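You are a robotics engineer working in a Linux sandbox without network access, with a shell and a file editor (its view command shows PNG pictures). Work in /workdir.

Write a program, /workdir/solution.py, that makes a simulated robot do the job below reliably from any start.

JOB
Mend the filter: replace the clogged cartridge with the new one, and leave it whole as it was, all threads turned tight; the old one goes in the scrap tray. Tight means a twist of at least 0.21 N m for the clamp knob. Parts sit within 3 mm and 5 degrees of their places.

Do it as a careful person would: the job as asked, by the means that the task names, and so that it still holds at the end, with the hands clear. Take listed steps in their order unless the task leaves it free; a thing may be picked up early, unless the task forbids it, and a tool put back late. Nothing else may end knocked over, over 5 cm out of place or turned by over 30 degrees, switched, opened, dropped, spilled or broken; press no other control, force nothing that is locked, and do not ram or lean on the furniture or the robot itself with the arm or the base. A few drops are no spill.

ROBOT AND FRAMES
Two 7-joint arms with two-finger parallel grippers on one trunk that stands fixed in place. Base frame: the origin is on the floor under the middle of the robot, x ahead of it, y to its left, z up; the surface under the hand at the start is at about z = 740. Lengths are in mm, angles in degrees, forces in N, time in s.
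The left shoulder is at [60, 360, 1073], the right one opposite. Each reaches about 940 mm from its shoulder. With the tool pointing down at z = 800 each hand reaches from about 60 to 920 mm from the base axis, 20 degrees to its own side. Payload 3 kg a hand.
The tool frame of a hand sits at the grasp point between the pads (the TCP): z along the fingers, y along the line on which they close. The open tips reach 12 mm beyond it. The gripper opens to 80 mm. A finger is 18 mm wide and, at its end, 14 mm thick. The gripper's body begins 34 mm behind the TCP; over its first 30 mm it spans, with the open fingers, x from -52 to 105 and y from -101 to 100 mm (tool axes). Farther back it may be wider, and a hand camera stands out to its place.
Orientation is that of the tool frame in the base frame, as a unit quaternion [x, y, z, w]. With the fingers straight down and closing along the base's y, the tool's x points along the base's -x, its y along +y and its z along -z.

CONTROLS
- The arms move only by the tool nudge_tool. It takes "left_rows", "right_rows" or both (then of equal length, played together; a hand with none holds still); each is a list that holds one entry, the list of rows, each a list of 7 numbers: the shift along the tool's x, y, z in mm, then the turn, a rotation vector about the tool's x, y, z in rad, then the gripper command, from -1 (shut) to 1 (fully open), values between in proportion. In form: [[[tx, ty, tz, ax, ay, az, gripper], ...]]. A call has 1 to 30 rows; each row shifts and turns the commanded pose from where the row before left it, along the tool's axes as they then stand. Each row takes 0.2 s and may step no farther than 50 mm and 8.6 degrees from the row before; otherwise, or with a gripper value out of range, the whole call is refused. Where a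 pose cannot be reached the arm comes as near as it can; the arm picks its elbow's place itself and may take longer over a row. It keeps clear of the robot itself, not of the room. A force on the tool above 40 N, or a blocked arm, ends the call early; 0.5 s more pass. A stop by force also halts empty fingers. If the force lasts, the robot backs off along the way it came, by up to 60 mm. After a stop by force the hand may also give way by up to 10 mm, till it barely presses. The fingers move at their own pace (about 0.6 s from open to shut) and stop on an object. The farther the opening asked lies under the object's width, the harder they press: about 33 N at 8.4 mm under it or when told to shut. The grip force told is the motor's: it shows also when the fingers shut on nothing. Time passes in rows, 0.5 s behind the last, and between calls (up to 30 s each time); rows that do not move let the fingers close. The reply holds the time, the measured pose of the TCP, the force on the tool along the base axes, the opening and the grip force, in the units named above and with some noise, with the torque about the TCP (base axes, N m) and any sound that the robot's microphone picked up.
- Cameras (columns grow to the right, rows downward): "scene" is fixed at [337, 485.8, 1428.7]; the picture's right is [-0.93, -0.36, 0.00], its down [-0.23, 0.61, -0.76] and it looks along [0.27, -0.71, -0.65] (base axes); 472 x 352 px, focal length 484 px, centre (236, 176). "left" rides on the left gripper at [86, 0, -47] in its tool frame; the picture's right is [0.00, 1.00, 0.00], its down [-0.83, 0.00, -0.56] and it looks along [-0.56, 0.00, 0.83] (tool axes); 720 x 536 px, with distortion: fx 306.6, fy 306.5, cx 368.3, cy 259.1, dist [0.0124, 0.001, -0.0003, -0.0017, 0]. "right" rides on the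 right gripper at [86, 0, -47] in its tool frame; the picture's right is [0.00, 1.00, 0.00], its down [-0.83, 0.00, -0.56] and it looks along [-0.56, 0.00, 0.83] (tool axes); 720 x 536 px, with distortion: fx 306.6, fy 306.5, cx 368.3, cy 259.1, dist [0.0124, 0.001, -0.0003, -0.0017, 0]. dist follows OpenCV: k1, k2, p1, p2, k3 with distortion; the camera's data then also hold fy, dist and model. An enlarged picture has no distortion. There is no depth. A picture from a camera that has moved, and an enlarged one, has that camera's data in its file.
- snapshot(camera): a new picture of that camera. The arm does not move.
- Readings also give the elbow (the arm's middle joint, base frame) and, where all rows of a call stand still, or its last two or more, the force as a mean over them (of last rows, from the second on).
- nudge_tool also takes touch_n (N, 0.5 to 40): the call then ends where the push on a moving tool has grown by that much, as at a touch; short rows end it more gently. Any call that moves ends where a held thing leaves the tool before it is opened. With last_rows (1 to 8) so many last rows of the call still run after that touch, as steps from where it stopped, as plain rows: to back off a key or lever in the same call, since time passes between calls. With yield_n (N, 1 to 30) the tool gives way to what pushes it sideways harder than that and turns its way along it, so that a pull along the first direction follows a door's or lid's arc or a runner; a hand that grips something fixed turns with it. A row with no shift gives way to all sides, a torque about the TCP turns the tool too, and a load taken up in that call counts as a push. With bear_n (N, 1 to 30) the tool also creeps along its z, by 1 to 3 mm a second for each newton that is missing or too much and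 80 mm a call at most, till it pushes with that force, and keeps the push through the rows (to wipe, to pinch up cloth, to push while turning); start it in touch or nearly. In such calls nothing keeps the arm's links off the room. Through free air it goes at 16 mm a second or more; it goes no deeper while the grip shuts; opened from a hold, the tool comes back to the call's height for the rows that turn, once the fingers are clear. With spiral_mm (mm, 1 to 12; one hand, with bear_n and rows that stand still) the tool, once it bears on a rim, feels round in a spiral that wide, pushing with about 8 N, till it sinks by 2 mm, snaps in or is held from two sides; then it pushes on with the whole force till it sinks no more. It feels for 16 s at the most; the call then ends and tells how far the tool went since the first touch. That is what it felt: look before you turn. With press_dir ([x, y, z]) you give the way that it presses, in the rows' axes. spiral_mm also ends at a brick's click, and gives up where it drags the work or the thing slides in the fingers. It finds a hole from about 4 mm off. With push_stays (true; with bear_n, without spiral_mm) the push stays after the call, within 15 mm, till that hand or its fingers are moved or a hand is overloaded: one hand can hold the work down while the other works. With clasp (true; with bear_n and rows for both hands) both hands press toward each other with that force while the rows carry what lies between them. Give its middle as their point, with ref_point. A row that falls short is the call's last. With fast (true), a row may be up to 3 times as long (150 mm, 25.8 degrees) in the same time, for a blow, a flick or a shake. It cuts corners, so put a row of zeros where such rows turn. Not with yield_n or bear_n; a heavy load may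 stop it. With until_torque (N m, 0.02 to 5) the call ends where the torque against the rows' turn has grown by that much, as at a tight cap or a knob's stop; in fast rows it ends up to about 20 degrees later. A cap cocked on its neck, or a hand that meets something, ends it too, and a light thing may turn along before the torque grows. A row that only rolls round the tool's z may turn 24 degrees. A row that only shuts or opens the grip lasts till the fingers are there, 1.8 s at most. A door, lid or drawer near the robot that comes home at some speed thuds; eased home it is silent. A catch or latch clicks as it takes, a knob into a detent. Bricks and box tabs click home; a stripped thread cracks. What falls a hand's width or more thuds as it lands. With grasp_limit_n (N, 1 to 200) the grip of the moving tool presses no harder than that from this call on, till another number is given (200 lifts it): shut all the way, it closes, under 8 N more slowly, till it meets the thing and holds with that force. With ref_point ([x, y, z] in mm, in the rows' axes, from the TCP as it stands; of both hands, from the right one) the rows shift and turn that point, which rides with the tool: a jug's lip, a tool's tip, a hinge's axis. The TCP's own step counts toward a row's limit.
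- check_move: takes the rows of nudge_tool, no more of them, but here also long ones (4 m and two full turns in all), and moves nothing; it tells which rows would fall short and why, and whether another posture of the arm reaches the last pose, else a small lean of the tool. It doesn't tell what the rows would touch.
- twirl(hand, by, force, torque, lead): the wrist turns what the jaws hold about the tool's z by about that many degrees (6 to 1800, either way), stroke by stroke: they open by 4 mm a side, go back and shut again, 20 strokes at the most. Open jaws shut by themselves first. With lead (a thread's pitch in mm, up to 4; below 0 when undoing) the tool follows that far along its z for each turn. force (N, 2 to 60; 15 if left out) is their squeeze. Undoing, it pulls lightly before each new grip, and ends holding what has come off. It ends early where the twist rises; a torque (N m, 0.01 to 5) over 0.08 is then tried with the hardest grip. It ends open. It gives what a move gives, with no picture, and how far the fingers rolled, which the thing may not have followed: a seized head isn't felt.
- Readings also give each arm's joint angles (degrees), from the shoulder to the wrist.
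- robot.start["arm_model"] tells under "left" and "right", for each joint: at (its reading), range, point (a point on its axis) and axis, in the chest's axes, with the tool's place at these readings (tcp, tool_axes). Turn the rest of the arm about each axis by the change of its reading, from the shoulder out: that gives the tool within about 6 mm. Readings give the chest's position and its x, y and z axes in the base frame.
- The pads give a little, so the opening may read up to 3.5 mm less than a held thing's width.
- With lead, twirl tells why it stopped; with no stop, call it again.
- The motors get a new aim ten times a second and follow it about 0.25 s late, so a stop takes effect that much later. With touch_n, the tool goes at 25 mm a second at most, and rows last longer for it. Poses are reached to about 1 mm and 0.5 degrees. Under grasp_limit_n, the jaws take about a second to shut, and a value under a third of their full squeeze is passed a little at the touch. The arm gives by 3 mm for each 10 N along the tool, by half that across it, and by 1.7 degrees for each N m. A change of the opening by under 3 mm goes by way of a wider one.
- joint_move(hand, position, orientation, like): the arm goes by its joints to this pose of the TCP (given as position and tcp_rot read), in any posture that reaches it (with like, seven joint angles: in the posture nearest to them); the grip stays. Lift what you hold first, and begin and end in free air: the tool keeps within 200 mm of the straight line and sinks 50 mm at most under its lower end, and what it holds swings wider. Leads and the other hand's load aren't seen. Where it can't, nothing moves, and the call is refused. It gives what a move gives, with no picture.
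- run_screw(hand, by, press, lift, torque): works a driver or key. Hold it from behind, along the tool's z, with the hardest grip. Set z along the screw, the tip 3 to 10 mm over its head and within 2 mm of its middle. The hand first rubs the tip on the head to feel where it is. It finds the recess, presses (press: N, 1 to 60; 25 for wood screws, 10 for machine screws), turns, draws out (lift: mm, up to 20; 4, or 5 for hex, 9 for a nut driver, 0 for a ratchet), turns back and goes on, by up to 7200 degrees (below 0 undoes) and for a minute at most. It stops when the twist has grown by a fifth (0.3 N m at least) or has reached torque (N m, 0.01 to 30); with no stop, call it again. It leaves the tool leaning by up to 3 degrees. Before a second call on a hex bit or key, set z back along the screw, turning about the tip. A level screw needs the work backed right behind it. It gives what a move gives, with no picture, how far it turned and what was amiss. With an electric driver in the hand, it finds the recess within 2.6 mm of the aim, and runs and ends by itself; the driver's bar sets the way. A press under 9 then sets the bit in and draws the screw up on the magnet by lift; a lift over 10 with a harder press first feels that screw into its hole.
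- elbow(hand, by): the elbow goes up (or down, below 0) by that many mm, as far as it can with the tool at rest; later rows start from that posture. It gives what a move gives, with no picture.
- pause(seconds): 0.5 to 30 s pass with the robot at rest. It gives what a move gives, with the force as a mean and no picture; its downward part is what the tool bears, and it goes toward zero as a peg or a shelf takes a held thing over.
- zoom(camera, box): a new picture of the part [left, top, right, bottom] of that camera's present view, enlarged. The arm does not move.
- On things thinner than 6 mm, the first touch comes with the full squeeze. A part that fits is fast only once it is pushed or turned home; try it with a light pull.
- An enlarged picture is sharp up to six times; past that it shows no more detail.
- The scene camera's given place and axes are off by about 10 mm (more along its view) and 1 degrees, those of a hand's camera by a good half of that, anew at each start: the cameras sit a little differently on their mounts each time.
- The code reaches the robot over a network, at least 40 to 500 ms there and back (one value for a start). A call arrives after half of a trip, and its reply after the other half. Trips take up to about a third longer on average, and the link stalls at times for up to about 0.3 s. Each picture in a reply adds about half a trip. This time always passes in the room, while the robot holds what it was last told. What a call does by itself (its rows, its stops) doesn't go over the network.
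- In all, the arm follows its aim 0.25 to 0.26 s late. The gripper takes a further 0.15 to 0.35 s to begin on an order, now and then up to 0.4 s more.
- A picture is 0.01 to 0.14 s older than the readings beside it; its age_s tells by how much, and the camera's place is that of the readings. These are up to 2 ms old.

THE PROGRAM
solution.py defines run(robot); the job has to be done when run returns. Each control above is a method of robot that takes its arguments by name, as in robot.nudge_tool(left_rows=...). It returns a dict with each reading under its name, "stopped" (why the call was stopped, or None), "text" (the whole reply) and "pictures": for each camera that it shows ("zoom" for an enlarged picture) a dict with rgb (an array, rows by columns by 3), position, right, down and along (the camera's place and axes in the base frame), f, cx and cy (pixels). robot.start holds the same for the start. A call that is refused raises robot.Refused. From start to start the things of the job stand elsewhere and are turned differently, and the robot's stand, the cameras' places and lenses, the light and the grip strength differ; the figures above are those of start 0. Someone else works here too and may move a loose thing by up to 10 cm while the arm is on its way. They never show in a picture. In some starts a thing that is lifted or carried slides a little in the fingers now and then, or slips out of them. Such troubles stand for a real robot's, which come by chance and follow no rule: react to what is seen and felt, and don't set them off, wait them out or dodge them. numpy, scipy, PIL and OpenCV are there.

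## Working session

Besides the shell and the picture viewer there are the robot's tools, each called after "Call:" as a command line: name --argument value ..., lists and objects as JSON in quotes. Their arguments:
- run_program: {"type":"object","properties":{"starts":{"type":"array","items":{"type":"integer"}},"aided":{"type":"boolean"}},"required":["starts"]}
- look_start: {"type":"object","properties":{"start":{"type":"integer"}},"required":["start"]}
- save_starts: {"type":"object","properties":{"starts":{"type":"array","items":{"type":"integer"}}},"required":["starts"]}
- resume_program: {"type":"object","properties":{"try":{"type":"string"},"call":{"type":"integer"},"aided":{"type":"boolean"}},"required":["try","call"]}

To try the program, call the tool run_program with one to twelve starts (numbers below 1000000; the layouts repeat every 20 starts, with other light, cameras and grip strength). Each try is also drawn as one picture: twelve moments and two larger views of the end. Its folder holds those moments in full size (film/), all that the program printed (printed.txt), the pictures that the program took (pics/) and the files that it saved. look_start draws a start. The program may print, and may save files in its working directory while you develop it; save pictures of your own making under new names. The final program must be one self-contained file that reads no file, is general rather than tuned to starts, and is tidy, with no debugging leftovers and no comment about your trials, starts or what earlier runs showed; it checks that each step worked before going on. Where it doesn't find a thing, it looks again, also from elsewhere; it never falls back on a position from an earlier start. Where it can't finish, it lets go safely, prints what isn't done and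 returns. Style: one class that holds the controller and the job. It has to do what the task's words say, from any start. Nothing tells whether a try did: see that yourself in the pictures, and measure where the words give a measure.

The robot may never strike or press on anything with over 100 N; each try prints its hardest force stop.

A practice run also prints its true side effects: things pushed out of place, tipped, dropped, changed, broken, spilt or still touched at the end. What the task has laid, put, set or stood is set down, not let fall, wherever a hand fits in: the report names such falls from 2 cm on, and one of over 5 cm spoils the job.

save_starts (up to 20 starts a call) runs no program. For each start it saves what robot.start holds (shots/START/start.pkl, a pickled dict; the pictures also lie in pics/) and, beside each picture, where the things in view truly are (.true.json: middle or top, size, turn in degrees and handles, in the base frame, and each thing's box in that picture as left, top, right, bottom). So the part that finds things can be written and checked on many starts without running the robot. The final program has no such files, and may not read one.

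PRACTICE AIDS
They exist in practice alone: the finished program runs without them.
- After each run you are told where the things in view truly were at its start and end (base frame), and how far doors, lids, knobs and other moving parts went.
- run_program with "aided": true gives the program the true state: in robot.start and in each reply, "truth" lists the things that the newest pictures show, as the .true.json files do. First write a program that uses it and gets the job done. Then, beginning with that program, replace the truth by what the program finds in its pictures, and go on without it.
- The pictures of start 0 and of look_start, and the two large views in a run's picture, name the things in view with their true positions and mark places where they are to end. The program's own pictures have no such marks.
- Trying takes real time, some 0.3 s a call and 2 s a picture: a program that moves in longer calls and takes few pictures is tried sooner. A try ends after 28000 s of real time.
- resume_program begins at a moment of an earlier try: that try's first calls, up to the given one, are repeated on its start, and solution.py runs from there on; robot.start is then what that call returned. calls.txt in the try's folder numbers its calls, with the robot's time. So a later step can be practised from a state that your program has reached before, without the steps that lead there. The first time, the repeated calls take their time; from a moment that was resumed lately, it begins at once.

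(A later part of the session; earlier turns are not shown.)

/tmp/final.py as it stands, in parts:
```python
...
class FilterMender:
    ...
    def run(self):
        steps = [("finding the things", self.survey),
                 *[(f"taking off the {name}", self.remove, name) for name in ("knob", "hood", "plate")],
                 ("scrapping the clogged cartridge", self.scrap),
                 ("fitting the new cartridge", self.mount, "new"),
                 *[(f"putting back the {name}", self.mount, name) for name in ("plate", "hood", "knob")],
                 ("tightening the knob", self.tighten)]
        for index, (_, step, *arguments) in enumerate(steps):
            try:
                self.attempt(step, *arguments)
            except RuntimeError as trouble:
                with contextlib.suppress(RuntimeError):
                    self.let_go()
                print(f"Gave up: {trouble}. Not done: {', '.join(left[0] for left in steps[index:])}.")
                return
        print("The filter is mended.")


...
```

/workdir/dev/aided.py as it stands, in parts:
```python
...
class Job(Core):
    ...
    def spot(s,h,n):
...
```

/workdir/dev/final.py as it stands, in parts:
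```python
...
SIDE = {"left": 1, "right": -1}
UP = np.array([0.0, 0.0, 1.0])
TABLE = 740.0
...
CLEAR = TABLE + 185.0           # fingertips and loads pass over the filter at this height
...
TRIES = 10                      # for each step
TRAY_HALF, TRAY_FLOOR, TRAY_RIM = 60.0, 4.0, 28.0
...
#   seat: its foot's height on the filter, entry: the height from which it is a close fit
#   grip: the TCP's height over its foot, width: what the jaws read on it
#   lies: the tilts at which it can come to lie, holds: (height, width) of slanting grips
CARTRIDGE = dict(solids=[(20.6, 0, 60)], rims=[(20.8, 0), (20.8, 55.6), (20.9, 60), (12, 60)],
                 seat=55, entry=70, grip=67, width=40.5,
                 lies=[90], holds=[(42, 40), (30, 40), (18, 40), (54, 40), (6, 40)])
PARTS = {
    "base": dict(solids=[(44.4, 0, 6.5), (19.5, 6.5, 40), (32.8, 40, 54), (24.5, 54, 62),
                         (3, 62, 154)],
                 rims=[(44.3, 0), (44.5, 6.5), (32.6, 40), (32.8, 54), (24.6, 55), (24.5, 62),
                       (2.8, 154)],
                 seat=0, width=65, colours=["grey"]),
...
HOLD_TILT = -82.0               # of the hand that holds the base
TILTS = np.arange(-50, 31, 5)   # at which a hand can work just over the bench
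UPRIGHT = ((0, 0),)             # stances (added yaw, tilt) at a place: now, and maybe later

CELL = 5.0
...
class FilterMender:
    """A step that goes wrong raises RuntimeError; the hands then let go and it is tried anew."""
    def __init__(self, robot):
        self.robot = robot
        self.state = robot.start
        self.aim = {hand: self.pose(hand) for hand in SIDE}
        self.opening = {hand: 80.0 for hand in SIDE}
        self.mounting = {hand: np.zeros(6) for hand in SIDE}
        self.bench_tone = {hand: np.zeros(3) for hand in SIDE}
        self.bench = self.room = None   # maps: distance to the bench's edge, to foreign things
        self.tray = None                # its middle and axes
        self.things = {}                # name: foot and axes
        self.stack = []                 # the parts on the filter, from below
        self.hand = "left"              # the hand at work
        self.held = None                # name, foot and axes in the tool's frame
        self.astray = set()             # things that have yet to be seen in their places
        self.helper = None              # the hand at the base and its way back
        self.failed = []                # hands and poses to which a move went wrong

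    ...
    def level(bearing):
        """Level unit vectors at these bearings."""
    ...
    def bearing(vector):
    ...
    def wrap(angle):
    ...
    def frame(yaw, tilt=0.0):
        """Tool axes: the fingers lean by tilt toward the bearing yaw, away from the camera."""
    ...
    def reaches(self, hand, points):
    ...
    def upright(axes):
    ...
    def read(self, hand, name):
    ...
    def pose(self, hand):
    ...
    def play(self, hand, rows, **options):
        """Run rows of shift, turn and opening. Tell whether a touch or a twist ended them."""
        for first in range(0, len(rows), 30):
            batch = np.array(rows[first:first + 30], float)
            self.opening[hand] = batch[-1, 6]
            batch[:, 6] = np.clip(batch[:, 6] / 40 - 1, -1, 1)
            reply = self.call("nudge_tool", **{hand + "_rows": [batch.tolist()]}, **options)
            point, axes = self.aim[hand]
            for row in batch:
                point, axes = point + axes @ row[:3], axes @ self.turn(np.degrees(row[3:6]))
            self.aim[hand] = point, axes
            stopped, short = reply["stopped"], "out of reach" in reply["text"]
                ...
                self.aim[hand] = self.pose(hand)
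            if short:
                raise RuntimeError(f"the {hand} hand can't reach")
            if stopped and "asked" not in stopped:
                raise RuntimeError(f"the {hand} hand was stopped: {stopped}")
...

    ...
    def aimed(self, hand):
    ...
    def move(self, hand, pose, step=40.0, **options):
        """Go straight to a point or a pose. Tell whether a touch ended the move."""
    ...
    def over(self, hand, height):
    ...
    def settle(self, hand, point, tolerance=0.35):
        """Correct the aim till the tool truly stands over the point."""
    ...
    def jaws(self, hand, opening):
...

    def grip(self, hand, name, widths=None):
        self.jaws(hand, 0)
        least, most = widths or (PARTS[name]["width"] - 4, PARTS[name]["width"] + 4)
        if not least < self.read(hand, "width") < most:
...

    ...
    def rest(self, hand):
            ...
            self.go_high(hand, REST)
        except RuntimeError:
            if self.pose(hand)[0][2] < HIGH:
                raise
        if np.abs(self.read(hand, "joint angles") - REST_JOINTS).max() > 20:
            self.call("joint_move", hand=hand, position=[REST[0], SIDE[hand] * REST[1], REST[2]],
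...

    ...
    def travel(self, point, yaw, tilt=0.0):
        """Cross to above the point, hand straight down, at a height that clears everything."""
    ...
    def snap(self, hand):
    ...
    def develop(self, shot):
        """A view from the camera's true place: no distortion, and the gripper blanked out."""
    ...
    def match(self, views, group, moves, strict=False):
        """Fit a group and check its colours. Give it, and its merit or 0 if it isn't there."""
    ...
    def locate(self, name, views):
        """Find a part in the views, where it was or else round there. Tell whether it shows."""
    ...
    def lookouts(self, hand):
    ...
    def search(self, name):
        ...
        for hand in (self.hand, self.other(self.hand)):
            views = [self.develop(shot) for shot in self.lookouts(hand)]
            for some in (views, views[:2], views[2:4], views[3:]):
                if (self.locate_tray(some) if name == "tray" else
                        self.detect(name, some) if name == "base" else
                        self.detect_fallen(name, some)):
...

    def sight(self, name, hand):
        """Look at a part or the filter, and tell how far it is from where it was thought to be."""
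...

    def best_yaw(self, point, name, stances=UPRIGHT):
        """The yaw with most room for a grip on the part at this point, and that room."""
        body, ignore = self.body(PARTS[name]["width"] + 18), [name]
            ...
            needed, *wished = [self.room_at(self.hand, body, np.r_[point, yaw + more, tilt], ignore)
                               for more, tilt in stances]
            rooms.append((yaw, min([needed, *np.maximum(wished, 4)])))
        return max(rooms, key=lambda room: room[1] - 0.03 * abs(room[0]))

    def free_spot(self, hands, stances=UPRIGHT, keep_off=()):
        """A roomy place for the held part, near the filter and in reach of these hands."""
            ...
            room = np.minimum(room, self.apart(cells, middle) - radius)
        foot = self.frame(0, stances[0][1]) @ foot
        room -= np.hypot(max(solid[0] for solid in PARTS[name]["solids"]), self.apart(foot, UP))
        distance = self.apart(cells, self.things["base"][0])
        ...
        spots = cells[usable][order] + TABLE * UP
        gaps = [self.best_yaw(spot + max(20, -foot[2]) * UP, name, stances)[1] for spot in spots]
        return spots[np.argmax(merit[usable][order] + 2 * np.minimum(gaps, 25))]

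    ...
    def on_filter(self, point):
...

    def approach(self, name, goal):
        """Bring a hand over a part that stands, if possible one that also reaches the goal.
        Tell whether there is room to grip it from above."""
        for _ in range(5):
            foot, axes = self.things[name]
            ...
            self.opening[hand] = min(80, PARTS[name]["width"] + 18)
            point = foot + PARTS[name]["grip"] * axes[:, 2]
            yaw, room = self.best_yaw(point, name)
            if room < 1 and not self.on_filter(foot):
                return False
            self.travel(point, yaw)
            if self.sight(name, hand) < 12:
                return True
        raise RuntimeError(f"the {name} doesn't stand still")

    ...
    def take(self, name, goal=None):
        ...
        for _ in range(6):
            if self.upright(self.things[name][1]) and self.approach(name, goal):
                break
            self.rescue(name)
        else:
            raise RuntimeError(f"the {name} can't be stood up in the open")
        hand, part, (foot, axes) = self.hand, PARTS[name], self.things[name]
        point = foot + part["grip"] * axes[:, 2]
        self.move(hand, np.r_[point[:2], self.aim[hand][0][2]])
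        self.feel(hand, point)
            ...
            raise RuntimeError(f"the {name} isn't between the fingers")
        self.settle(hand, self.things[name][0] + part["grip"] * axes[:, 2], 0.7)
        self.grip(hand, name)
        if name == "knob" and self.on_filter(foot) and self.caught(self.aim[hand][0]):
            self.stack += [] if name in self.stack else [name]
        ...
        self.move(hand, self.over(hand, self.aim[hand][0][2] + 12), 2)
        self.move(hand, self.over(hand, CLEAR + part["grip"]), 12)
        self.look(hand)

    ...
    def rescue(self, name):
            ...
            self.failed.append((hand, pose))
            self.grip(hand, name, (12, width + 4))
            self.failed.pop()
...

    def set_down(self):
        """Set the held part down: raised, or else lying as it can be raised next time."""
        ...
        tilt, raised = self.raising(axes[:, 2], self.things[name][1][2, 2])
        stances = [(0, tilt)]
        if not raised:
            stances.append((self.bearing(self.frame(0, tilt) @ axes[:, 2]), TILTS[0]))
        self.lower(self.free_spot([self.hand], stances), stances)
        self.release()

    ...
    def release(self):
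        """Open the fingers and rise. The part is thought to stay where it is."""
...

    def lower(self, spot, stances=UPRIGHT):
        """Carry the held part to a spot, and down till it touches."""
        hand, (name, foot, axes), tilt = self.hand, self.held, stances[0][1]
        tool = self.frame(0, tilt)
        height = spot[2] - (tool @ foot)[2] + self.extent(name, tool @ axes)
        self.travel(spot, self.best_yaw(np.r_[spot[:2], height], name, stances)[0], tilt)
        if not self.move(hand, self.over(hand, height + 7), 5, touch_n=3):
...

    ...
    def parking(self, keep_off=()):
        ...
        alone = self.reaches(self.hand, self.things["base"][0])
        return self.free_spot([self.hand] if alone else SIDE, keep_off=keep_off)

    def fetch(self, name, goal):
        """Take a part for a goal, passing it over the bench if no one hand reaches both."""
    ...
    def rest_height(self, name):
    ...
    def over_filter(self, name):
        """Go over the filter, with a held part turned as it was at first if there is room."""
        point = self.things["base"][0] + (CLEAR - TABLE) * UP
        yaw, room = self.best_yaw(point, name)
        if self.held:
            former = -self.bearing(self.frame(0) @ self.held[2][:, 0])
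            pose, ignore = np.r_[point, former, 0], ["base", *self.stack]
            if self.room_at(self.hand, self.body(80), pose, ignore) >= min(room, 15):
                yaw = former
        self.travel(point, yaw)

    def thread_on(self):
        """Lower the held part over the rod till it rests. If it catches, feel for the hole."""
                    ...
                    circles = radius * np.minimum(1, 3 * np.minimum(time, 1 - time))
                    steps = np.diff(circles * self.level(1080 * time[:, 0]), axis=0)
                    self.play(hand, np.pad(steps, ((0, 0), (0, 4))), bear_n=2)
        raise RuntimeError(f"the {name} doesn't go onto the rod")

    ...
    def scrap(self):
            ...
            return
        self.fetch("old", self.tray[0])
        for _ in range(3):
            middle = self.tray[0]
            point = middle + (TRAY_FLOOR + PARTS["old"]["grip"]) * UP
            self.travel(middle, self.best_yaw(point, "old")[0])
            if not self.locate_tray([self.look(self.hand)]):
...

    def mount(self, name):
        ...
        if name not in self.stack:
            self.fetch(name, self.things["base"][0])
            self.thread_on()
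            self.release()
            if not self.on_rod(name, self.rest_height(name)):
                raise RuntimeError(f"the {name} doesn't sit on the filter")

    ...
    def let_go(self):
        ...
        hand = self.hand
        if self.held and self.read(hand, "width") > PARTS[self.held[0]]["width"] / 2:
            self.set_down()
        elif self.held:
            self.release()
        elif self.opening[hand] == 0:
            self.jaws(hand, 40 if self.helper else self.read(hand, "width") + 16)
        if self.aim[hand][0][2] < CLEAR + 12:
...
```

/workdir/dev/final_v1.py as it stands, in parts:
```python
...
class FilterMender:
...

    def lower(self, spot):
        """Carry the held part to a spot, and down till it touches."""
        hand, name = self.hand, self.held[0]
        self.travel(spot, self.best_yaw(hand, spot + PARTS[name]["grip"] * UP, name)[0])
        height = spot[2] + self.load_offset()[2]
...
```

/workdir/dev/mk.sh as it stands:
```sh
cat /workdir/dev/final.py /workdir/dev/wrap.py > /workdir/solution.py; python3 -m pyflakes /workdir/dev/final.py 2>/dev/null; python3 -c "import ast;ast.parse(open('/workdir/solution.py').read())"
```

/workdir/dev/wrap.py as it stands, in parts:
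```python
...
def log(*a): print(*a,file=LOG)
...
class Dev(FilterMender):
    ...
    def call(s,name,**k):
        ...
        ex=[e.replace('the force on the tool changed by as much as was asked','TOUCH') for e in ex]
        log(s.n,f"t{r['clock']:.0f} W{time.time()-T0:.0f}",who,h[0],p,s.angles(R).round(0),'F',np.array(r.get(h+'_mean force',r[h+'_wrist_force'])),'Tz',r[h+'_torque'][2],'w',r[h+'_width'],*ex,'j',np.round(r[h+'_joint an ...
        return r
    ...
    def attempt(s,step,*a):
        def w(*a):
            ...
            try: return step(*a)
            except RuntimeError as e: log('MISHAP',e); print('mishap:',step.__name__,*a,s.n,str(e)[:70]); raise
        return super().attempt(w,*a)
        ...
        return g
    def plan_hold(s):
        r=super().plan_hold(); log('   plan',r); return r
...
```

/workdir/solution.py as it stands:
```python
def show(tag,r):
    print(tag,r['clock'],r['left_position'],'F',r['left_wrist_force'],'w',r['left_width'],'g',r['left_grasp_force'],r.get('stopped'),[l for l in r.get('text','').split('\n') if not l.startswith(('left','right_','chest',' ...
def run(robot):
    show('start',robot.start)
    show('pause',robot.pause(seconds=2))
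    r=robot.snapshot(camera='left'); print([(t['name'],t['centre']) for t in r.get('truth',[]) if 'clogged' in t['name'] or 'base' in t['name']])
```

```bash
cd /workdir; ls -d runs/*/ | sed 's/_start.*//' | sort | uniq -c | tr '\n' ' '; echo; python3 - <<'EOF'
import glob,re,collections
import numpy as np
G={'old':67,'new':67,'plate':20,'hood':73,'knob':24}
for f in sorted(glob.glob('runs/02[0-9]_start*/log.txt')):
    L=open(f).read().split('\n'); inj=False
    seq=[]
    for i,l in enumerate(L):
        m=re.match(r'\s+load (\w+) \[\s*(\S+)\s+(\S+)\s+(\S+?)\s*\]',l)
        if m:
            d=float(m[4])-G[m[1]]
            if abs(d)>3.5: seq.append((m[1],round(d,1)))
        if 'the held t' in l and 'MISHAP' not in l:
            near=any('INJECT' in x for x in L[i:i+3]) or any('INJECT' in x for x in L[max(i-6,0):i])
            if not near:
                step=[x for x in L[:i] if x.startswith('STEP')][-1]
                seq.append(('SLIP',step,l[:75]))
    if seq: print(f[5:17],seq)
EOF
```

```text
      1 runs/002       1 runs/003       1 runs/004       3 runs/005       1 runs/006       1 runs/007       1 runs/008       1 runs/009       1 runs/010       1 runs/011       1 runs/012      12 runs/013       1 runs/014       2 runs/015       6 runs/016       1 runs/017       4 runs/018       1 runs/019       1 runs/020      12 runs/021      12 runs/022      12 runs/023       3 runs/024      12 runs/025      12 runs/026       1 runs/027      12 runs/028       8 runs/029      12 runs/030       1 runs/031       1 runs/032       1 runs/033       1 runs/034 
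021_start105 [('knob', 3.6)]
021_start109 [('hood', 3.6)]
021_start117 [('SLIP', 'STEP remove knob', '36 t75 W102 move<travel<travel r [527.3  86.9 991.1] [-2.  0.] F [ 0.2 -0.8')]
021_start119 [('SLIP', 'STEP remove plate', '145 t330 W728 move<lower<put l [753.  124.7 943.5] [-64.  -0.] F [ 0.1  0.1'), ('old', 4.0), ('old', 3.7), ('SLIP', 'STEP mount hood', '337 t794 W1305 move<travel<travel l [ 725.8  140.6 1009.2] [178.  -0.] F [ ')]
022_start120 [('SLIP', 'STEP remove knob', '34 t82 W100 move<take<hold_base r [589.7 100.7 877.5] [-4.  0.] F [-0.4 -0.')]
022_start123 [('plate', -3.9), ('plate', -3.8), ('SLIP', 'STEP mount new', '165 t366 W575 move<take<fetch l [654.4 275.2 931.5] [7. 0.] F [ 0.3  0.1 -0')]
022_start125 [('hood', 7.6), ('hood', 7.0)]
022_start126 [('old', 3.9), ('old', 4.2), ('SLIP', 'STEP mount new', '194 t452 W687 move<travel<travel l [702.8 157.7 965.4] [-145.   30.] F [ 0.'), ('SLIP', 'STEP mount plate', '385 t927 W1191 move<travel<travel r [ 801.6 -127.8  805.3] [150. -50.] F [-')]
022_start137 [('plate', 5.7), ('plate', 5.4)]
022_start139 [('SLIP', 'STEP mount hood', '234 t592 W858 move<travel<travel l [650.6  88.8 994.3] [-19.  -0.] F [-0.6 ')]
023_start202 [('plate', 7.3), ('plate', 7.0)]
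025_start214 [('SLIP', 'STEP remove knob', '36 t88 W96 move<lower<put r [ 665.1 -175.5  887.7] [ 2. -0.] F [ 1.2 -0.2 -')]
025_start219 [('plate', 6.7)]
025_start224 [('knob', 3.9), ('knob', 3.7), ('SLIP', 'STEP mount plate', '189 t422 W652 move<take<fetch r [590.4 152.8 846. ] [-46.   0.] F [-0.5 -0.')]
026_start309 [('SLIP', 'STEP mount plate', '207 t459 W580 move<travel<travel r [566.4 -95.2 807.7] [161. -50.] F [0.  0')]
028_start311 [('plate', -3.8), ('plate', -3.7)]
028_start315 [('SLIP', 'STEP remove plate', '136 t309 W503 move<take<remove r [607.9  -8.8 944.3] [ 3. -0.] F [-0.3  0.4'), ('SLIP', 'STEP mount new', '216 t466 W676 move<travel<travel l [617.7 280.9 872. ] [-144.  -50.] F [0.7'), ('SLIP', 'STEP mount new', '239 t518 W727 move<travel<travel l [601.8 342.5 891.7] [-128.  -50.] F [0. ')]
029_start301 [('SLIP', 'STEP remove hood', '115 t284 W380 move<lower<put r [678.5 -41.  885.6] [12. -0.] F [ 0.7 -1.3  ')]
029_start316 [('old', 5.0), ('old', 4.1), ('hood', 10.4), ('hood', 10.5), ('hood', 10.2)]
```

```bash
cd /workdir; cat dev/final.py > solution.py; cat >> solution.py <<'EOF'

def run(robot):
    s=FilterMender(robot); h='left'; s.opening[h]=58
    np.set_printoptions(precision=1,suppress=True)
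    p=s.pose(h)[0].copy(); yaw=s.aimed(h)[3]
    for tilt in (0,-15,-25,-32,-40,-50,15,25):
        s.move(h,s.over(h,900),10); s.move(h,[*p[:2],900,yaw,tilt]); s.settle(h,np.r_[p[:2],900])
        s.move(h,s.over(h,868),5,touch_n=3)
        t=s.move(h,s.over(h,832),1.2,touch_n=2.5)
        print(tilt,t,s.pose(h)[0],s.read(h,'wrist_force'),s.read(h,'joint angles'))
        s.snap(h)
    s.move(h,s.over(h,930),10)
EOF
```

```text
(no output)
```

Call:
resume_program --try "030_start410" --call 145 --aided true

```text
start 410: the program ran to its end; ended at 454 s after 61 calls; force stops 0; side effects: none; picture: runs/035_start410/film.png
truly, at the start (base frame, mm): filter base middle [554.0, 55.0, 817.0], turned -168.0 degrees; new cartridge middle [506.0, 224.0, 770.0], turned -110.0 degrees; filter hood middle [554.0, 55.0, 839.0], turned -168.0 degrees; clamp knob middle [554.0, 55.0, 897.0], turned -168.0 degrees; scrap top [515.0, -205.0, 744.0], turned -90.0 degrees; yellow thermometer middle [580.0, -450.0, 861.0], turned -90.0 degrees; bulb condenser middle [666.0, -450.0, 850.0], turned -90.0 degrees; scrap tray middle [515.0, -205.0, 754.0], turned -90.0 degrees; dropping funnel middle [502.0, -450.0, 846.0], turned -90.0 degrees; leaflet middle [778.0, 66.0, 873.0], turned -76.0 degrees
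truly, at the end (base frame, mm): filter base middle [554.0, 55.0, 817.0], turned -168.0 degrees; new cartridge middle [506.0, 224.0, 770.0], turned -110.0 degrees; pressure plate middle [470.0, 125.0, 751.0], turned 134.0 degrees; filter hood middle [485.0, -56.0, 784.0], turned -151.0 degrees; clamp knob middle [606.0, -56.0, 754.0], turned -59.0 degrees; clogged cartridge middle [554.0, 55.0, 825.0], turned -168.0 degrees; scrap top [515.0, -205.0, 744.0], turned -90.0 degrees; leaflet middle [778.0, 66.0, 873.0], turned -76.0 degrees; dropping funnel middle [502.0, -450.0, 846.0], turned -90.0 degrees; scrap tray middle [515.0, -205.0, 754.0], turned -90.0 degrees; yellow thermometer middle [580.0, -450.0, 861.0], turned -90.0 degrees; bulb condenser middle [666.0, -450.0, 850.0], turned -90.0 degrees; glassware holder middle [580.0, -450.0, 782.0], turned -90.0 degrees
0 True [553.4  55.7 860.8] [-0.1 -0.4  0. ] [ 23.   23.4   8.6 121.2  -5.4  35.5  33.9]
-15 True [554.4  56.3 859.7] [-0.4  0.1 -0.7] [ 19.7  29.   10.8 109.6   2.1  55.   26.4]
-25 True [555.1  55.4 857.3] [ 1.1 -0.2 -0.5] [ 18.5  34.6  11.3 100.3   4.8  68.2  24.5]
-32 False [552.8  55.7 832.2] [-0.2 -0.1 -0.7] [17.9 41.  11.5 94.   6.2 74.7 23.3]
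-40 False [552.2  56.4 832.8] [0.2 0.2 0.1] [17.  46.3 11.9 85.7  8.  85.2 22.5]
-50 False [555.   56.4 832.7] [-0.3  0.  -0.1] [16.6 54.9 12.2 72.4  9.6 99.5 23.4]
15 True [553.8  57.2 859.8] [-0.8  0.5  0.1] [ 31.   21.   -0.3 129.3 -24.1  17.8  50.9]
25 True [553.9  55.6 858.2] [ 0.4 -0.2  0.4] [ 41.6  21.9 -13.1 130.8 -46.5   8.6  73.3]
```

```bash
cd /workdir; python3 - <<'EOF'
p='dev/final.py'
s=open(p).read()
def rep(old,new):
    global s
    assert s.count(old)==1,(s.count(old),old)
    s=s.replace(old,new)
rep('''#   grip: the TCP's height over its foot, width: what the jaws read on it
''','''#   grip: the TCP's height over its foot, deep: a surer one, for which the rod is in the way
#   width: what the jaws read on it
''')
rep("seat=55, entry=70, grip=67, width=40.5,","seat=55, entry=70, grip=67, deep=53, width=40.5,")
rep('''TILTS = np.arange(-50, 31, 5)   # at which a hand can work just over the bench
UPRIGHT = ((0, 0),)             # stances (added yaw, tilt) at a place: now, and maybe later
''','''LEAN = -35.0                    # at this tilt the rod passes beside the gripper's body
TILTS = np.arange(-50, 31, 5)   # at which a hand can work just over the bench
''')
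rep('''        self.astray = set()  ''','''        self.stances = [(0, 0)]         # its (added yaw, tilt) at a place: now, and maybe later
        self.astray = set()  ''')
rep('''        self.hand = "left"              # the hand at work
        self.held = None                # name, foot and axes in the tool's frame
        self.stances = [(0, 0)]         # its (added yaw, tilt) at a place: now, and maybe later
''','''        self.hand = "left"              # the hand at work
        self.stances = [(0, 0)]         # its (added yaw, tilt) at a place: now, and maybe later
        self.held = None                # name, foot and axes in the tool's frame
''')
rep('''            if short:
                raise RuntimeError(f"the {hand} hand can't reach")
''','''            if self.held and hand == self.hand and not self.gripping(hand):
                raise RuntimeError(f"the {self.held[0]} has slipped out")
            if short:
                raise RuntimeError(f"the {hand} hand can't reach")
''')
rep('''    def grip(self, hand, name, widths=None):
        self.jaws(hand, 0)
''','''    def gripping(self, hand):
        return self.read(hand, "width") > self.opening[hand] + 4

    def grip(self, hand, name, opening=0.0, widths=None):
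        self.jaws(hand, opening)
''')
rep('''            views = [self.develop(shot) for shot in self.lookouts(hand)]
            for some in''','''            views = [self.develop(shot) for shot in self.lookouts(hand)]
            if name != "base":
                self.locate("base", views)
            for some in''')
rep('''    def best_yaw(self, point, name, stances=UPRIGHT):
''','''    def best_yaw(self, point, name):
''')
rep('''                               for more, tilt in stances]
''','''                               for more, tilt in self.stances]
''')
rep("    def free_spot(self, hands, stances=UPRIGHT, keep_off=()):","    def free_spot(self, hands, keep_off=()):")
rep("        foot = self.frame(0, stances[0][1]) @ foot\n","        foot = self.frame(0, self.stances[0][1]) @ foot\n")
rep("self.best_yaw(spot + max(20, -foot[2]) * UP, name, stances)[1]","self.best_yaw(spot + max(20, -foot[2]) * UP, name)[1]")
rep('''    def approach(self, name, goal):
        """Bring a hand over a part that stands, if possible one that also reaches the goal.
        Tell whether there is room to grip it from above."""
''','''    def choose_grip(self, name, places):
        """Choose the stance for a part that stands at these places, and give the grip's height."""
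        part, self.stances = PARTS[name], [(0, 0)]
        if "deep" in part and any(self.on_filter(place) for place in places):
            self.stances = [(0, LEAN)]
            if any(self.best_yaw(place + part["deep"] * UP, name)[1] < 10 for place in places):
                self.stances = [(0, 0)]
                return part["grip"]
        return part.get("deep", part["grip"])

    def approach(self, name, goal):
        """Bring a hand over a part that stands, if possible one that also reaches the goal.
        Give the height at which to grip it, or None if there is no room for that."""
''')
rep('''            point = foot + PARTS[name]["grip"] * axes[:, 2]
            yaw, room = self.best_yaw(point, name)
            if room < 1 and not self.on_filter(foot):
                return False
            self.travel(point, yaw)
            if self.sight(name, hand) < 12:
                return True
''','''            direct = goal is not None and self.reaches(hand, goal)
            height = self.choose_grip(name, [foot, goal] if direct else [foot])
            point = foot + height * axes[:, 2]
            yaw, room = self.best_yaw(point, name)
            if room < 1 and not self.on_filter(foot):
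                return None
            self.travel(point, yaw, self.stances[0][1])
            if self.sight(name, hand) < 12:
                return height
''')
rep('''            if self.upright(self.things[name][1]) and self.approach(name, goal):
                break
''','''            height = self.upright(self.things[name][1]) and self.approach(name, goal)
            if height:
                break
''')
rep('''        hand, part, (foot, axes) = self.hand, PARTS[name], self.things[name]
        point = foot + part["grip"] * axes[:, 2]
''','''        hand, (foot, axes) = self.hand, self.things[name]
        point = foot + height * axes[:, 2]
''')
rep('''        self.settle(hand, self.things[name][0] + part["grip"] * axes[:, 2], 0.7)
        self.grip(hand, name)
''','''        self.settle(hand, self.things[name][0] + height * axes[:, 2], 0.7)
        # This gives the full squeeze, yet the fingers can't seize the rod if the part slips out.
        self.grip(hand, name, PARTS[name]["width"] - 9)
''')
rep('''        self.move(hand, self.over(hand, CLEAR + part["grip"]), 12)''','''        self.move(hand, self.over(hand, CLEAR + height), 12)''')
rep("            self.grip(hand, name, (12, width + 4))","            self.grip(hand, name, 8, (12, width + 4))")
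rep('''        stances = [(0, tilt)]
        if not raised:
            stances.append((self.bearing(self.frame(0, tilt) @ axes[:, 2]), TILTS[0]))
        self.lower(self.free_spot([self.hand], stances), stances)
''','''        self.stances = [(0, tilt)]
        if not raised:
            self.stances.append((self.bearing(self.frame(0, tilt) @ axes[:, 2]), TILTS[0]))
        self.lower(self.free_spot([self.hand]))
''')
rep('''    def lower(self, spot, stances=UPRIGHT):
        """Carry the held part to a spot, and down till it touches."""
        hand, (name, foot, axes), tilt = self.hand, self.held, stances[0][1]
''','''    def lower(self, spot):
        """Carry the held part to a spot, and down till it touches."""
        hand, (name, foot, axes), tilt = self.hand, self.held, self.stances[0][1]
''')
rep("self.best_yaw(np.r_[spot[:2], height], name, stances)[0], tilt)","self.best_yaw(np.r_[spot[:2], height], name)[0], tilt)")
rep("self.free_spot([self.hand] if alone else SIDE, keep_off=keep_off)","self.free_spot([self.hand] if alone else SIDE, keep_off)")
rep('''        point = self.things["base"][0] + (CLEAR - TABLE) * UP
        yaw, room = self.best_yaw(point, name)
        if self.held:
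            former''','''        self.stances = self.stances if self.held else [(0, 0)]
        height = np.linalg.norm(self.held[1]) if self.held else PARTS[name]["grip"]
        point = self.things["base"][0] + (self.rest_height(name) + height) * UP
        (yaw, room), tilt = self.best_yaw(point, name), self.stances[0][1]
        if self.held and not tilt:
            former''')
rep('''                yaw = former
        self.travel(point, yaw)
''','''                yaw = former
        self.travel(point, yaw, tilt)
''')
rep('''                    steps = np.diff(circles * self.level(1080 * time[:, 0]), axis=0)
                    self.play(hand, np.pad(steps, ((0, 0), (0, 4))), bear_n=2)
''','''                    tool = self.aim[hand][1]
                    steps = np.diff(circles * self.level(1080 * time[:, 0]), axis=0) @ tool
                    self.play(hand, [[*step, 0, 0, 0, self.opening[hand]] for step in steps],
                              bear_n=2, press_dir=(-UP @ tool).tolist())
''')
rep('''        self.fetch("old", self.tray[0])
        for _ in range(3):
            middle = self.tray[0]
            point = middle + (TRAY_FLOOR + PARTS["old"]["grip"]) * UP
''','''        self.fetch("old", self.tray[0] + TRAY_FLOOR * UP)
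        for _ in range(3):
            middle = self.tray[0]
            point = middle + (TRAY_FLOOR + np.linalg.norm(self.held[1])) * UP
''')
rep('''            self.fetch(name, self.things["base"][0])
            self.thread_on()
            self.release()
''','''            self.fetch(name, self.things["base"][0] + self.rest_height(name) * UP)
            self.thread_on()
            self.release()
            self.over_filter(name)
''')
rep('''        if self.held and self.read(hand, "width") > PARTS[self.held[0]]["width"] / 2:
            self.set_down()
        elif self.held:
            self.release()
        elif self.opening[hand] == 0:
''','''        if self.held and self.gripping(hand):
            self.set_down()
        elif self.held:
            self.release()
        elif self.gripping(hand):
''')
rep('''            except RuntimeError:
                if mishaps == TRIES - 1:
                    raise
''','''            except RuntimeError as trouble:
                if mishaps == TRIES - 1:
                    raise
                print(f"Trying again, as {trouble}.")
''')
open(p,'w').write(s)

p='dev/wrap.py'
s=open(p).read()
rep("'w',r[h+'_width'],*ex","'w',r[h+'_width'],'g',round(r[h+'_grasp_force']),*ex")
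rep('''log('MISHAP',e); print('mishap:',step.__name__,*a,s.n,str(e)[:70]); raise''','''log('MISHAP',e); print(step.__name__,*a,s.n,end=': '); raise''')
rep('''    def plan_hold(s):''','''    def choose_grip(s,name,places):
        r=super().choose_grip(name,places); log('   choose',name,r,s.stances,[np.round(s.best_yaw(p+r*UP,name)) for p in places]); return r
    def plan_hold(s):''')
open(p,'w').write(s)
EOF
awk 'length>100{print FILENAME": "FNR": "length}' dev/final.py; grep -n "UPRIGHT\|stances" dev/final.py; sh dev/mk.sh
```

```text
105:        self.stances = [(0, 0)]         # its (added yaw, tilt) at a place: now, and maybe later
119:        """Distances as seen from above."""
620:        """Distances from the tray's middle, along whichever of its sides they are longer."""
821:    def distances(cells):
827:    def on_map(distances, points):
829:        index = np.clip(index, 0, np.array(distances.shape) - 1)
830:        return distances[index[..., 0], index[..., 1]]
849:        self.bench = self.distances(labels == largest)
863:        self.room = self.distances(self.distances(self.distances(bare | before) > 35) > -35)
864:        self.bench = self.distances(bare & (self.room > 0))
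925:                               for more, tilt in self.stances]
938:        foot = self.frame(0, self.stances[0][1]) @ foot
958:        part, self.stances = PARTS[name], [(0, 0)]
960:            self.stances = [(0, LEAN)]
962:                self.stances = [(0, 0)]
982:            self.travel(point, yaw, self.stances[0][1])
1105:        self.stances = [(0, tilt)]
1107:            self.stances.append((self.bearing(self.frame(0, tilt) @ axes[:, 2]), TILTS[0]))
1125:        hand, (name, foot, axes), tilt = self.hand, self.held, self.stances[0][1]
1161:        self.stances = self.stances if self.held else [(0, 0)]
1164:        (yaw, room), tilt = self.best_yaw(point, name), self.stances[0][1]
```

```bash
cd /workdir; cat > dev/plan3.py <<'EOF'
class Dev(Dev):
    once=True
    def settle(s,hand,point,tolerance=0.35):
        if s.once and s.held and s.held[0]=='new' and tolerance==0.5:
            s.once=False; point=point+2.6*s.level(np.float64(int(abs(s.mounting['left'][0])*1e6)%360)); log('OFFSET')
        return super().settle(hand,point,tolerance)
EOF
sh dev/mk.sh; cat dev/plan3.py >> solution.py
```

```text
(no output)
```

Call:
run_program --starts '[410,404,405]' --aided true

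```text
start 410: the program ran to its end; ended at 838 s after 365 calls; force stops 0; side effects: none; picture: runs/036_start410/film.png
truly, at the start (base frame, mm): filter base middle [554.0, 55.0, 817.0], turned -168.0 degrees; new cartridge middle [506.0, 224.0, 770.0], turned -110.0 degrees; filter hood middle [554.0, 55.0, 839.0], turned -168.0 degrees; clamp knob middle [554.0, 55.0, 897.0], turned -168.0 degrees; scrap top [515.0, -205.0, 744.0], turned -90.0 degrees; yellow thermometer middle [580.0, -450.0, 861.0], turned -90.0 degrees; bulb condenser middle [666.0, -450.0, 850.0], turned -90.0 degrees; scrap tray middle [515.0, -205.0, 754.0], turned -90.0 degrees; dropping funnel middle [502.0, -450.0, 846.0], turned -90.0 degrees; leaflet middle [778.0, 66.0, 873.0], turned -76.0 degrees
truly, at the end (base frame, mm): filter base middle [557.0, 57.0, 817.0], turned -168.0 degrees; filter hood middle [557.0, 56.0, 839.0], turned -168.0 degrees; clamp knob middle [557.0, 57.0, 897.0], turned 109.0 degrees; clogged cartridge middle [515.0, -205.0, 774.0], turned -112.0 degrees; scrap top [515.0, -205.0, 744.0], turned -90.0 degrees; dropping funnel middle [502.0, -450.0, 846.0], turned -90.0 degrees; yellow thermometer middle [580.0, -450.0, 861.0], turned -90.0 degrees; bulb condenser middle [666.0, -450.0, 850.0], turned -90.0 degrees; glassware holder middle [580.0, -450.0, 782.0], turned -90.0 degrees; hose plug middle [305.0, 515.0, 747.0], turned -180.0 degrees; hose plug middle [350.0, 550.0, 747.0], turned -180.0 degrees
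remove knob 89: Trying again, as the knob has caught on its thread.
The filter is mended.

start 404: the program ran to its end; ended at 874 s after 335 calls; force stops 0; side effects: none; picture: runs/036_start404/film.png
truly, at the start (base frame, mm): filter base middle [597.0, -64.0, 817.0], turned -129.0 degrees; new cartridge middle [719.0, -98.0, 770.0], turned -161.0 degrees; filter hood middle [597.0, -64.0, 839.0], turned -129.0 degrees; clamp knob middle [597.0, -64.0, 897.0], turned -129.0 degrees; scrap top [565.0, -255.0, 744.0], turned -90.0 degrees; dropping funnel middle [552.0, -500.0, 846.0], turned -90.0 degrees; yellow thermometer middle [630.0, -500.0, 861.0], turned -90.0 degrees; bulb condenser middle [716.0, -500.0, 850.0], turned -90.0 degrees; scrap tray middle [565.0, -255.0, 754.0], turned -90.0 degrees
truly, at the end (base frame, mm): filter base middle [594.0, -63.0, 817.0], turned -129.0 degrees; filter hood middle [594.0, -63.0, 839.0], turned -124.0 degrees; clamp knob middle [594.0, -63.0, 897.0], turned -55.0 degrees; clogged cartridge middle [563.0, -255.0, 774.0], turned -86.0 degrees; scrap top [565.0, -255.0, 744.0], turned -90.0 degrees; dropping funnel middle [552.0, -500.0, 846.0], turned -90.0 degrees; yellow thermometer middle [630.0, -500.0, 861.0], turned -90.0 degrees; hose plug middle [355.0, 465.0, 747.0], turned -180.0 degrees; hose plug middle [400.0, 500.0, 747.0], turned -180.0 degrees; bulb condenser middle [716.0, -500.0, 850.0], turned -90.0 degrees; hose plug middle [445.0, 545.0, 747.0], turned -180.0 degrees
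mount hood 222: Trying again, as something is in the right hand's way.
The filter is mended.

start 405: the program ran to its end; ended at 857 s after 338 calls; force stops 0; side effects: none; picture: runs/036_start405/film.png
truly, at the start (base frame, mm): filter base middle [484.0, -108.0, 817.0], turned -55.0 degrees; new cartridge middle [618.0, -106.0, 770.0], turned 74.0 degrees; filter hood middle [484.0, -108.0, 839.0], turned -55.0 degrees; clamp knob middle [484.0, -108.0, 897.0], turned -55.0 degrees; scrap top [515.0, -255.0, 744.0], turned -90.0 degrees; dropping funnel middle [502.0, -500.0, 846.0], turned -90.0 degrees; yellow thermometer middle [580.0, -500.0, 861.0], turned -90.0 degrees; bulb condenser middle [666.0, -500.0, 850.0], turned -90.0 degrees; scrap tray middle [515.0, -255.0, 754.0], turned -90.0 degrees; glassware holder middle [580.0, -500.0, 782.0], turned -90.0 degrees
truly, at the end (base frame, mm): filter base middle [484.0, -105.0, 817.0], turned -55.0 degrees; filter hood middle [484.0, -104.0, 839.0], turned -55.0 degrees; clamp knob middle [484.0, -105.0, 897.0], turned -4.0 degrees; clogged cartridge middle [513.0, -255.0, 774.0], turned -11.0 degrees; scrap top [515.0, -255.0, 744.0], turned -90.0 degrees; dropping funnel middle [502.0, -500.0, 846.0], turned -90.0 degrees; yellow thermometer middle [580.0, -500.0, 861.0], turned -90.0 degrees; bulb condenser middle [666.0, -500.0, 850.0], turned -90.0 degrees; scrap tray middle [515.0, -255.0, 754.0], turned -90.0 degrees; glassware holder middle [580.0, -500.0, 782.0], turned -90.0 degrees
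mount plate 198: Trying again, as the plate isn't between the fingers.
The filter is mended.
```

```bash
cd /workdir; awk '/STEP scrap/,/STEP mount plate/' runs/036_start410/log.txt | sed 's/ W[0-9]* / /; s/stopped in row.*TOUCH[^j]*/TOUCH /' | cut -c1-165
```

```text
STEP scrap
   choose old 53 [(0, -35.0)] [array([-32.,  30.]), array([24., 14.])]
182 t416 move<travel<travel l [468.7 125.  948.5] [-60.  -0.] F [ 0.1 -0.1  0.6] Tz 0.04 w 58.1 g 0 j [  0  -3  30 142   1  40 -31]
183 t417 move<travel<travel l [553.7  56.6 950.1] [-31.   0.] F [ 0.2 -0.3 -0.3] Tz 0.0 w 58.1 g 0 j [  5  15  27 120 -10  47   7]
184 t420 move<travel<travel l [553.7  56.8 949.8] [-31. -35.] F [-0.   0.5  0.6] Tz -0.04 w 58.1 g 0 j [ 13  38  24  84 -11  97   8]
185 snap left look<sight<approach
    match base old  0.85 1.0 OK [554.2  57.1 740. ]
   locate old True [554.2  57.1 795. ] ERR [0.2 0.1 0. ] tilt 0
186 t421 move<take<fetch l [553.6  56.9 949.9] [-31. -35.] F [ 0.1 -0.1 -0.1] Tz 0.01 w 58.1 g 0 j [ 13  38  24  84 -11  97   8]
187 t427 move<feel<take l [553.5  58.1 850.8] [-31. -35.] F [ 0.2 -0.   0.1] Tz 0.01 w 58.1 g 0 j [ 13  46  24  86 -15  87  10]
188 snap left look<take<fetch
    match old  0.79 0.93 OK [554.1  57.2 795. ]
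189 t428 move<settle<settle l [554.   56.7 848.7] [-31. -35.] F [ 0.2 -0.3  0.2] Tz 0.0 w 58.1 g 0 j [ 13  46  24  86 -15  87  10]
190 t430 jaws<grip<take l [554.   56.7 848.8] [-31. -35.] F [ 0.  -0.   0.1] Tz 0.04 w 40.5 g 34 j [ 13  46  24  86 -15  87  10]
191 t432 move<take<fetch l [553.3  57.  860.8] [-31. -35.] F [-0.2 -0.1 -0.2] Tz 0.05 w 40.5 g 34 j [ 13  45  24  86 -14  88  10]
192 t435 move<take<fetch l [552.8  56.9 979.3] [-31. -35.] F [-0.1 -0.2 -0.2] Tz -0.05 w 40.5 g 33 j [ 12  36  25  82 -11 100   8]
193 snap left look<take<fetch
    match old  0.71 0.94 OK [553.3  57.5 925. ]
   load old [-31.1   0.4  44.5] ERR [0.3 0.5 0. ] tilt 0
194 t437 move<travel<travel l [552.7  56.3 992.6] [-31. -35.] F [ 0.2 -0.2  0.1] Tz 0.03 w 40.5 g 34 j [ 13  35  25  81 -11 102   8]
195 t439 move<travel<travel l [552.7  56.  992.7] [-31.   0.] F [-0.1 -0.4 -0.2] Tz -0.03 w 40.5 g 34 j [  5  11  28 118  -7  52   5]
196 t443 move<travel<travel l [ 514.8 -203.1  991.6] [24.  1.] F [ 0.2 -0.4 -0. ] Tz 0.0 w 40.5 g 34 j [ 36  37  21  79 -14  66  83]
197 snap left look<scrap
    match old  0.72 1.0 OK [ 544.5 -190.2  947.5]
   load old [-31.9  -0.1  44.5] ERR [16.5  7.8 16.5] tilt 35
   tray True [ 515. -205.  740.] ERR [-0.  0.  0.] tilt 0
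198 t445 move<travel<travel l [ 514.2 -205.6  991.8] [24.  1.] F [ 0.   0.3 -0.2] Tz 0.0 w 40.5 g 34 j [ 36  38  21  78 -14  66  83]
199 t447 move<travel<travel l [ 514.2 -205.3  992.2] [ 24. -35.] F [-0.4  0.  -0.5] Tz 0.0 w 40.5 g 34 j [24 51 33 62  8 83 71]
200 t454 move<lower<put l [ 514.8 -204.9  845.5] [ 24. -35.] F [ 0.5 -1.   0. ] Tz 0.03 w 40.4 g 33 j [26 61 30 65  7 71 65]
201 t457 move<lower<put l [ 516.  -205.   806.7] [ 24. -35.] F [0.  0.2 0.1] Tz 0.02 w 40.4 g 32 j [26 65 28 63  6 69 64]
202 t459 move<lower<put l [ 515.6 -204.2  797.9] [ 24. -35.] F [ 0.8 -0.2  0.3] Tz 0.01 w 40.4 g 33 TOUCH j [27 66 28 63  6 69 64]
203 snap left look<put<scrap
    match old  0.69 0.88 OK [ 515.7 -204.7  743.8]
   load old [-30.7  -0.4  44.6] ERR [ 0.7  0.3 -0.2] tilt 0
204 t461 jaws<release<put l [ 515.7 -204.2  797.9] [ 24. -35.] F [-0.   0.2  0.1] Tz -0.02 w 56.1 g 0 j [27 66 28 63  6 69 64]
205 t464 move<release<put l [ 515.4 -205.   937.2] [ 24. -35.] F [-0.2 -0.1  0.1] Tz -0.02 w 56.1 g 0 j [25 54 30 65  9 78 68]
206 snap left look<sight<put
    match old  0.96 0.94 OK [ 515.3 -204.3  744. ]
   locate old True [ 515.3 -204.3  744. ] ERR [0.3 0.7 0. ] tilt 0
STEP mount new
   choose new 53 [(0, -35.0)] [array([-17.,  30.]), array([-32.,  30.])]
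207 t467 move<travel<travel l [ 515.3 -205.3  949. ] [ 24. -34.] F [0.2 0.1 0.2] Tz 0.01 w 58.3 g 0 j [25 53 30 64  9 79 69]
208 t469 move<travel<travel l [ 515.5 -204.9  949.3] [24. -0.] F [ 0.1 -0.2 -0.2] Tz 0.0 w 58.3 g 0 j [ 38  40  18  80 -13  62  82]
209 t472 move<travel<travel l [507.  222.5 948.4] [-17.  -0.] F [-0.2  0.8 -0.1] Tz 0.0 w 58.3 g 0 j [  4  -3  13 142   1  41  -1]
210 t474 move<travel<travel l [507.1 222.8 949.5] [-17. -35.] F [-0.2  0.   0.4] Tz 0.02 w 58.3 g 0 j [  5  17  12 114  -3  85   3]
211 snap left look<sight<approach
    match new  0.91 1.0 OK [506.6 223.9 740. ]
   locate new True [506.6 223.9 740. ] ERR [ 0.6 -0.1  0. ] tilt 0
212 t476 move<take<fetch l [507.1 222.9 949.5] [-17. -35.] F [-0.1 -0.1 -0.1] Tz -0.01 w 58.3 g 0 j [  5  17  12 114  -3  85   3]
213 t483 move<feel<take l [506.6 223.7 802.7] [-17. -35.] F [ 0.3 -0.5  0. ] Tz -0.03 w 58.3 g 0 j [  4  32  13 115  -8  69   6]
214 t484 move<feel<take l [506.6 223.4 793.6] [-17. -35.] F [ 0.2 -0.1 -0.1] Tz -0.01 w 58.3 g 0 j [  4  34  13 115  -8  68   6]
215 snap left look<take<fetch
    match new  0.78 1.0 OK [506.1 224.2 740. ]
216 t486 move<settle<settle l [506.6 223.4 793.6] [-17. -35.] F [ 0.  -0.   0.1] Tz -0.01 w 58.3 g 0 j [  4  34  13 115  -8  68   6]
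217 t487 move<settle<settle l [506.2 224.6 792.6] [-17. -35.] F [-0.1  0.3 -0.2] Tz 0.01 w 58.3 g 0 j [  4  34  13 115  -8  68   6]
218 t489 jaws<grip<take l [506.2 224.6 792.5] [-17. -35.] F [0.2 0.3 0.1] Tz -0.03 w 41.5 g 36 j [  4  34  13 115  -8  68   6]
219 t491 move<take<fetch l [506.2 224.9 804.4] [-17. -35.] F [-0.1 -0.1 -0.2] Tz -0.02 w 41.5 g 36 j [  4  32  13 116  -8  69   6]
220 t496 move<take<fetch l [505.8 223.7 978.1] [-17. -35.] F [ 0.   0.4 -0.2] Tz 0.01 w 41.5 g 36 j [  3  14  15 113  -3  89   3]
221 snap left look<take<fetch
    match new  0.75 0.88 OK [506.4 223.8 925.3]
   load new [-30.9  -0.1  42.8] ERR [ 0.4  0.8 -0.7] tilt 0
222 t497 move<travel<travel l [506.  223.5 989.6] [-17. -35.] F [-0.2 -0.3 -0.1] Tz 0.0 w 41.5 g 36 j [  3  14  15 112  -3  90   3]
223 t499 move<travel<travel l [506.1 223.8 990. ] [-17.  -0.] F [ 0.   0.1 -0.5] Tz -0.03 w 41.5 g 36 j [  2  -8  15 140   3  48  -2]
224 t502 move<travel<travel l [555.3  55.6 989. ] [-31.   0.] F [ 0.1 -0.4  0.2] Tz -0.03 w 41.5 g 36 j [ 11  11  22 118  -6  52   4]
225 t504 move<travel<travel l [554.6  56.4 989.4] [-31. -35.] F [0.3 0.2 0.3] Tz 0.01 w 41.5 g 36 j [ 17  35  20  81  -9 101   6]
226 snap left look<sight<thread_on
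    match new  0.68 0.88 OK [555.4  56.3 936.5]
   load new [-31.    0.   42.9] ERR [ 0.4  0.3 -0.5] tilt 0
    match base  0.92 1.0 OK [554.6  56.4 740. ]
   locate base True [554.6  56.4 740. ] ERR [0.6 0.4 0. ] tilt 0
227 t511 move<feel<thread_on l [554.5  56.1 862.6] [-31. -35.] F [-0.2 -0.1  0.1] Tz 0.02 w 41.5 g 36 j [ 18  44  18  86 -11  88   7]
228 snap left look<sight<thread_on
    match new  0.67 1.0 OK [555.4  56.2 809.8]
   load new [-30.8   0.2  42.9] ERR [ 0.4  0.2 -0.2] tilt 0
    match base  0.86 1.0 OK [554.5  56.8 740. ]
   locate base True [554.5  56.8 740. ] ERR [0.5 0.8 0. ] tilt 0
OFFSET
229 t513 move<settle<settle l [555.9  56.6 862.8] [-31. -35.] F [ 0.4 -0.1 -0.6] Tz 0.0 w 41.5 g 36 j [ 18  44  18  85 -11  88   7]
230 t514 move<settle<settle l [556.   57.8 862.6] [-31. -35.] F [-0.3  0.1 -0.1] Tz 0.01 w 41.5 g 36 j [ 18  44  18  85 -11  88   7]
231 t516 move<settle<settle l [557.1  56.5 862.4] [-31. -35.] F [-0.   0.1 -0.4] Tz -0.02 w 41.5 g 35 j [ 18  44  18  85 -11  88   7]
232 t517 move<settle<settle l [556.1  56.6 862.4] [-31. -35.] F [ 0.   0.1 -0.3] Tz -0.05 w 41.5 g 36 j [ 18  44  18  85 -11  88   7]
233 t518 move<settle<settle l [556.5  57.8 862.3] [-31. -35.] F [ 0.3 -0.2 -0.4] Tz 0.01 w 41.5 g 36 j [ 18  44  18  85 -11  88   7]
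234 t520 move<thread_on<mount l [555.7  57.4 857.4] [-31. -35.] F [0.7 0.  0.8] Tz -0.04 w 41.5 g 36 TOUCH j [ 18  44  18  85 -11  88   7]
235 t526 thread_on<mount l [555.9  57.7 852.5] [-31. -35.] F [-0.5  0.3  0.1] Tz 0.0 w 41.5 g 36 j [ 18  45  18  85 -11  87   7]
236 t528 move<thread_on<mount l [556.3  57.7 847.5] [-31. -35.] F [0.4 0.2 0.8] Tz 0.01 w 41.5 g 36 TOUCH j [ 18  45  18  85 -11  87   7]
237 t529 jaws<release<mount l [556.3  57.7 847.5] [-31. -35.] F [ 0.2 -0.   0.1] Tz 0.0 w 57.3 g 0 j [ 18  45  18  85 -11  87   7]
238 t532 move<release<mount l [556.7  58.3 937. ] [-31. -35.] F [-0.  -0.1 -0. ] Tz 0.01 w 57.3 g 0 j [17 38 19 84 -9 95  6]
239 t533 move<travel<travel l [556.6  58.5 949.2] [-31. -35.] F [-0.1 -0.1  0.1] Tz 0.0 w 57.3 g 0 j [17 37 19 83 -8 97  6]
240 t535 move<travel<travel l [556.9  58.3 948.8] [-31.  -0.] F [ 0.2  0.  -0.1] Tz 0.05 w 57.3 g 0 j [ 11  15  21 119  -7  47   4]
241 t537 move<travel<travel l [554.9  56.7 948.6] [-1. -0.] F [ 0.1 -0.   0.1] Tz 0.0 w 57.3 g 0 j [ 15  15  17 119  -5  47  34]
242 snap left look<on_rod<on_rod
    match base  0.76 1.0 OK [557.   57.3 740. ]
   locate base True [557.   57.3 740. ] ERR [0.  0.3 0. ] tilt 0
    match new  0.9 1.0 OK [557.2  57.3 794.6]
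   on_rod new True [557.2  57.3 795. ] ERR [0.2 0.3 0. ] tilt 0
STEP mount plate
```

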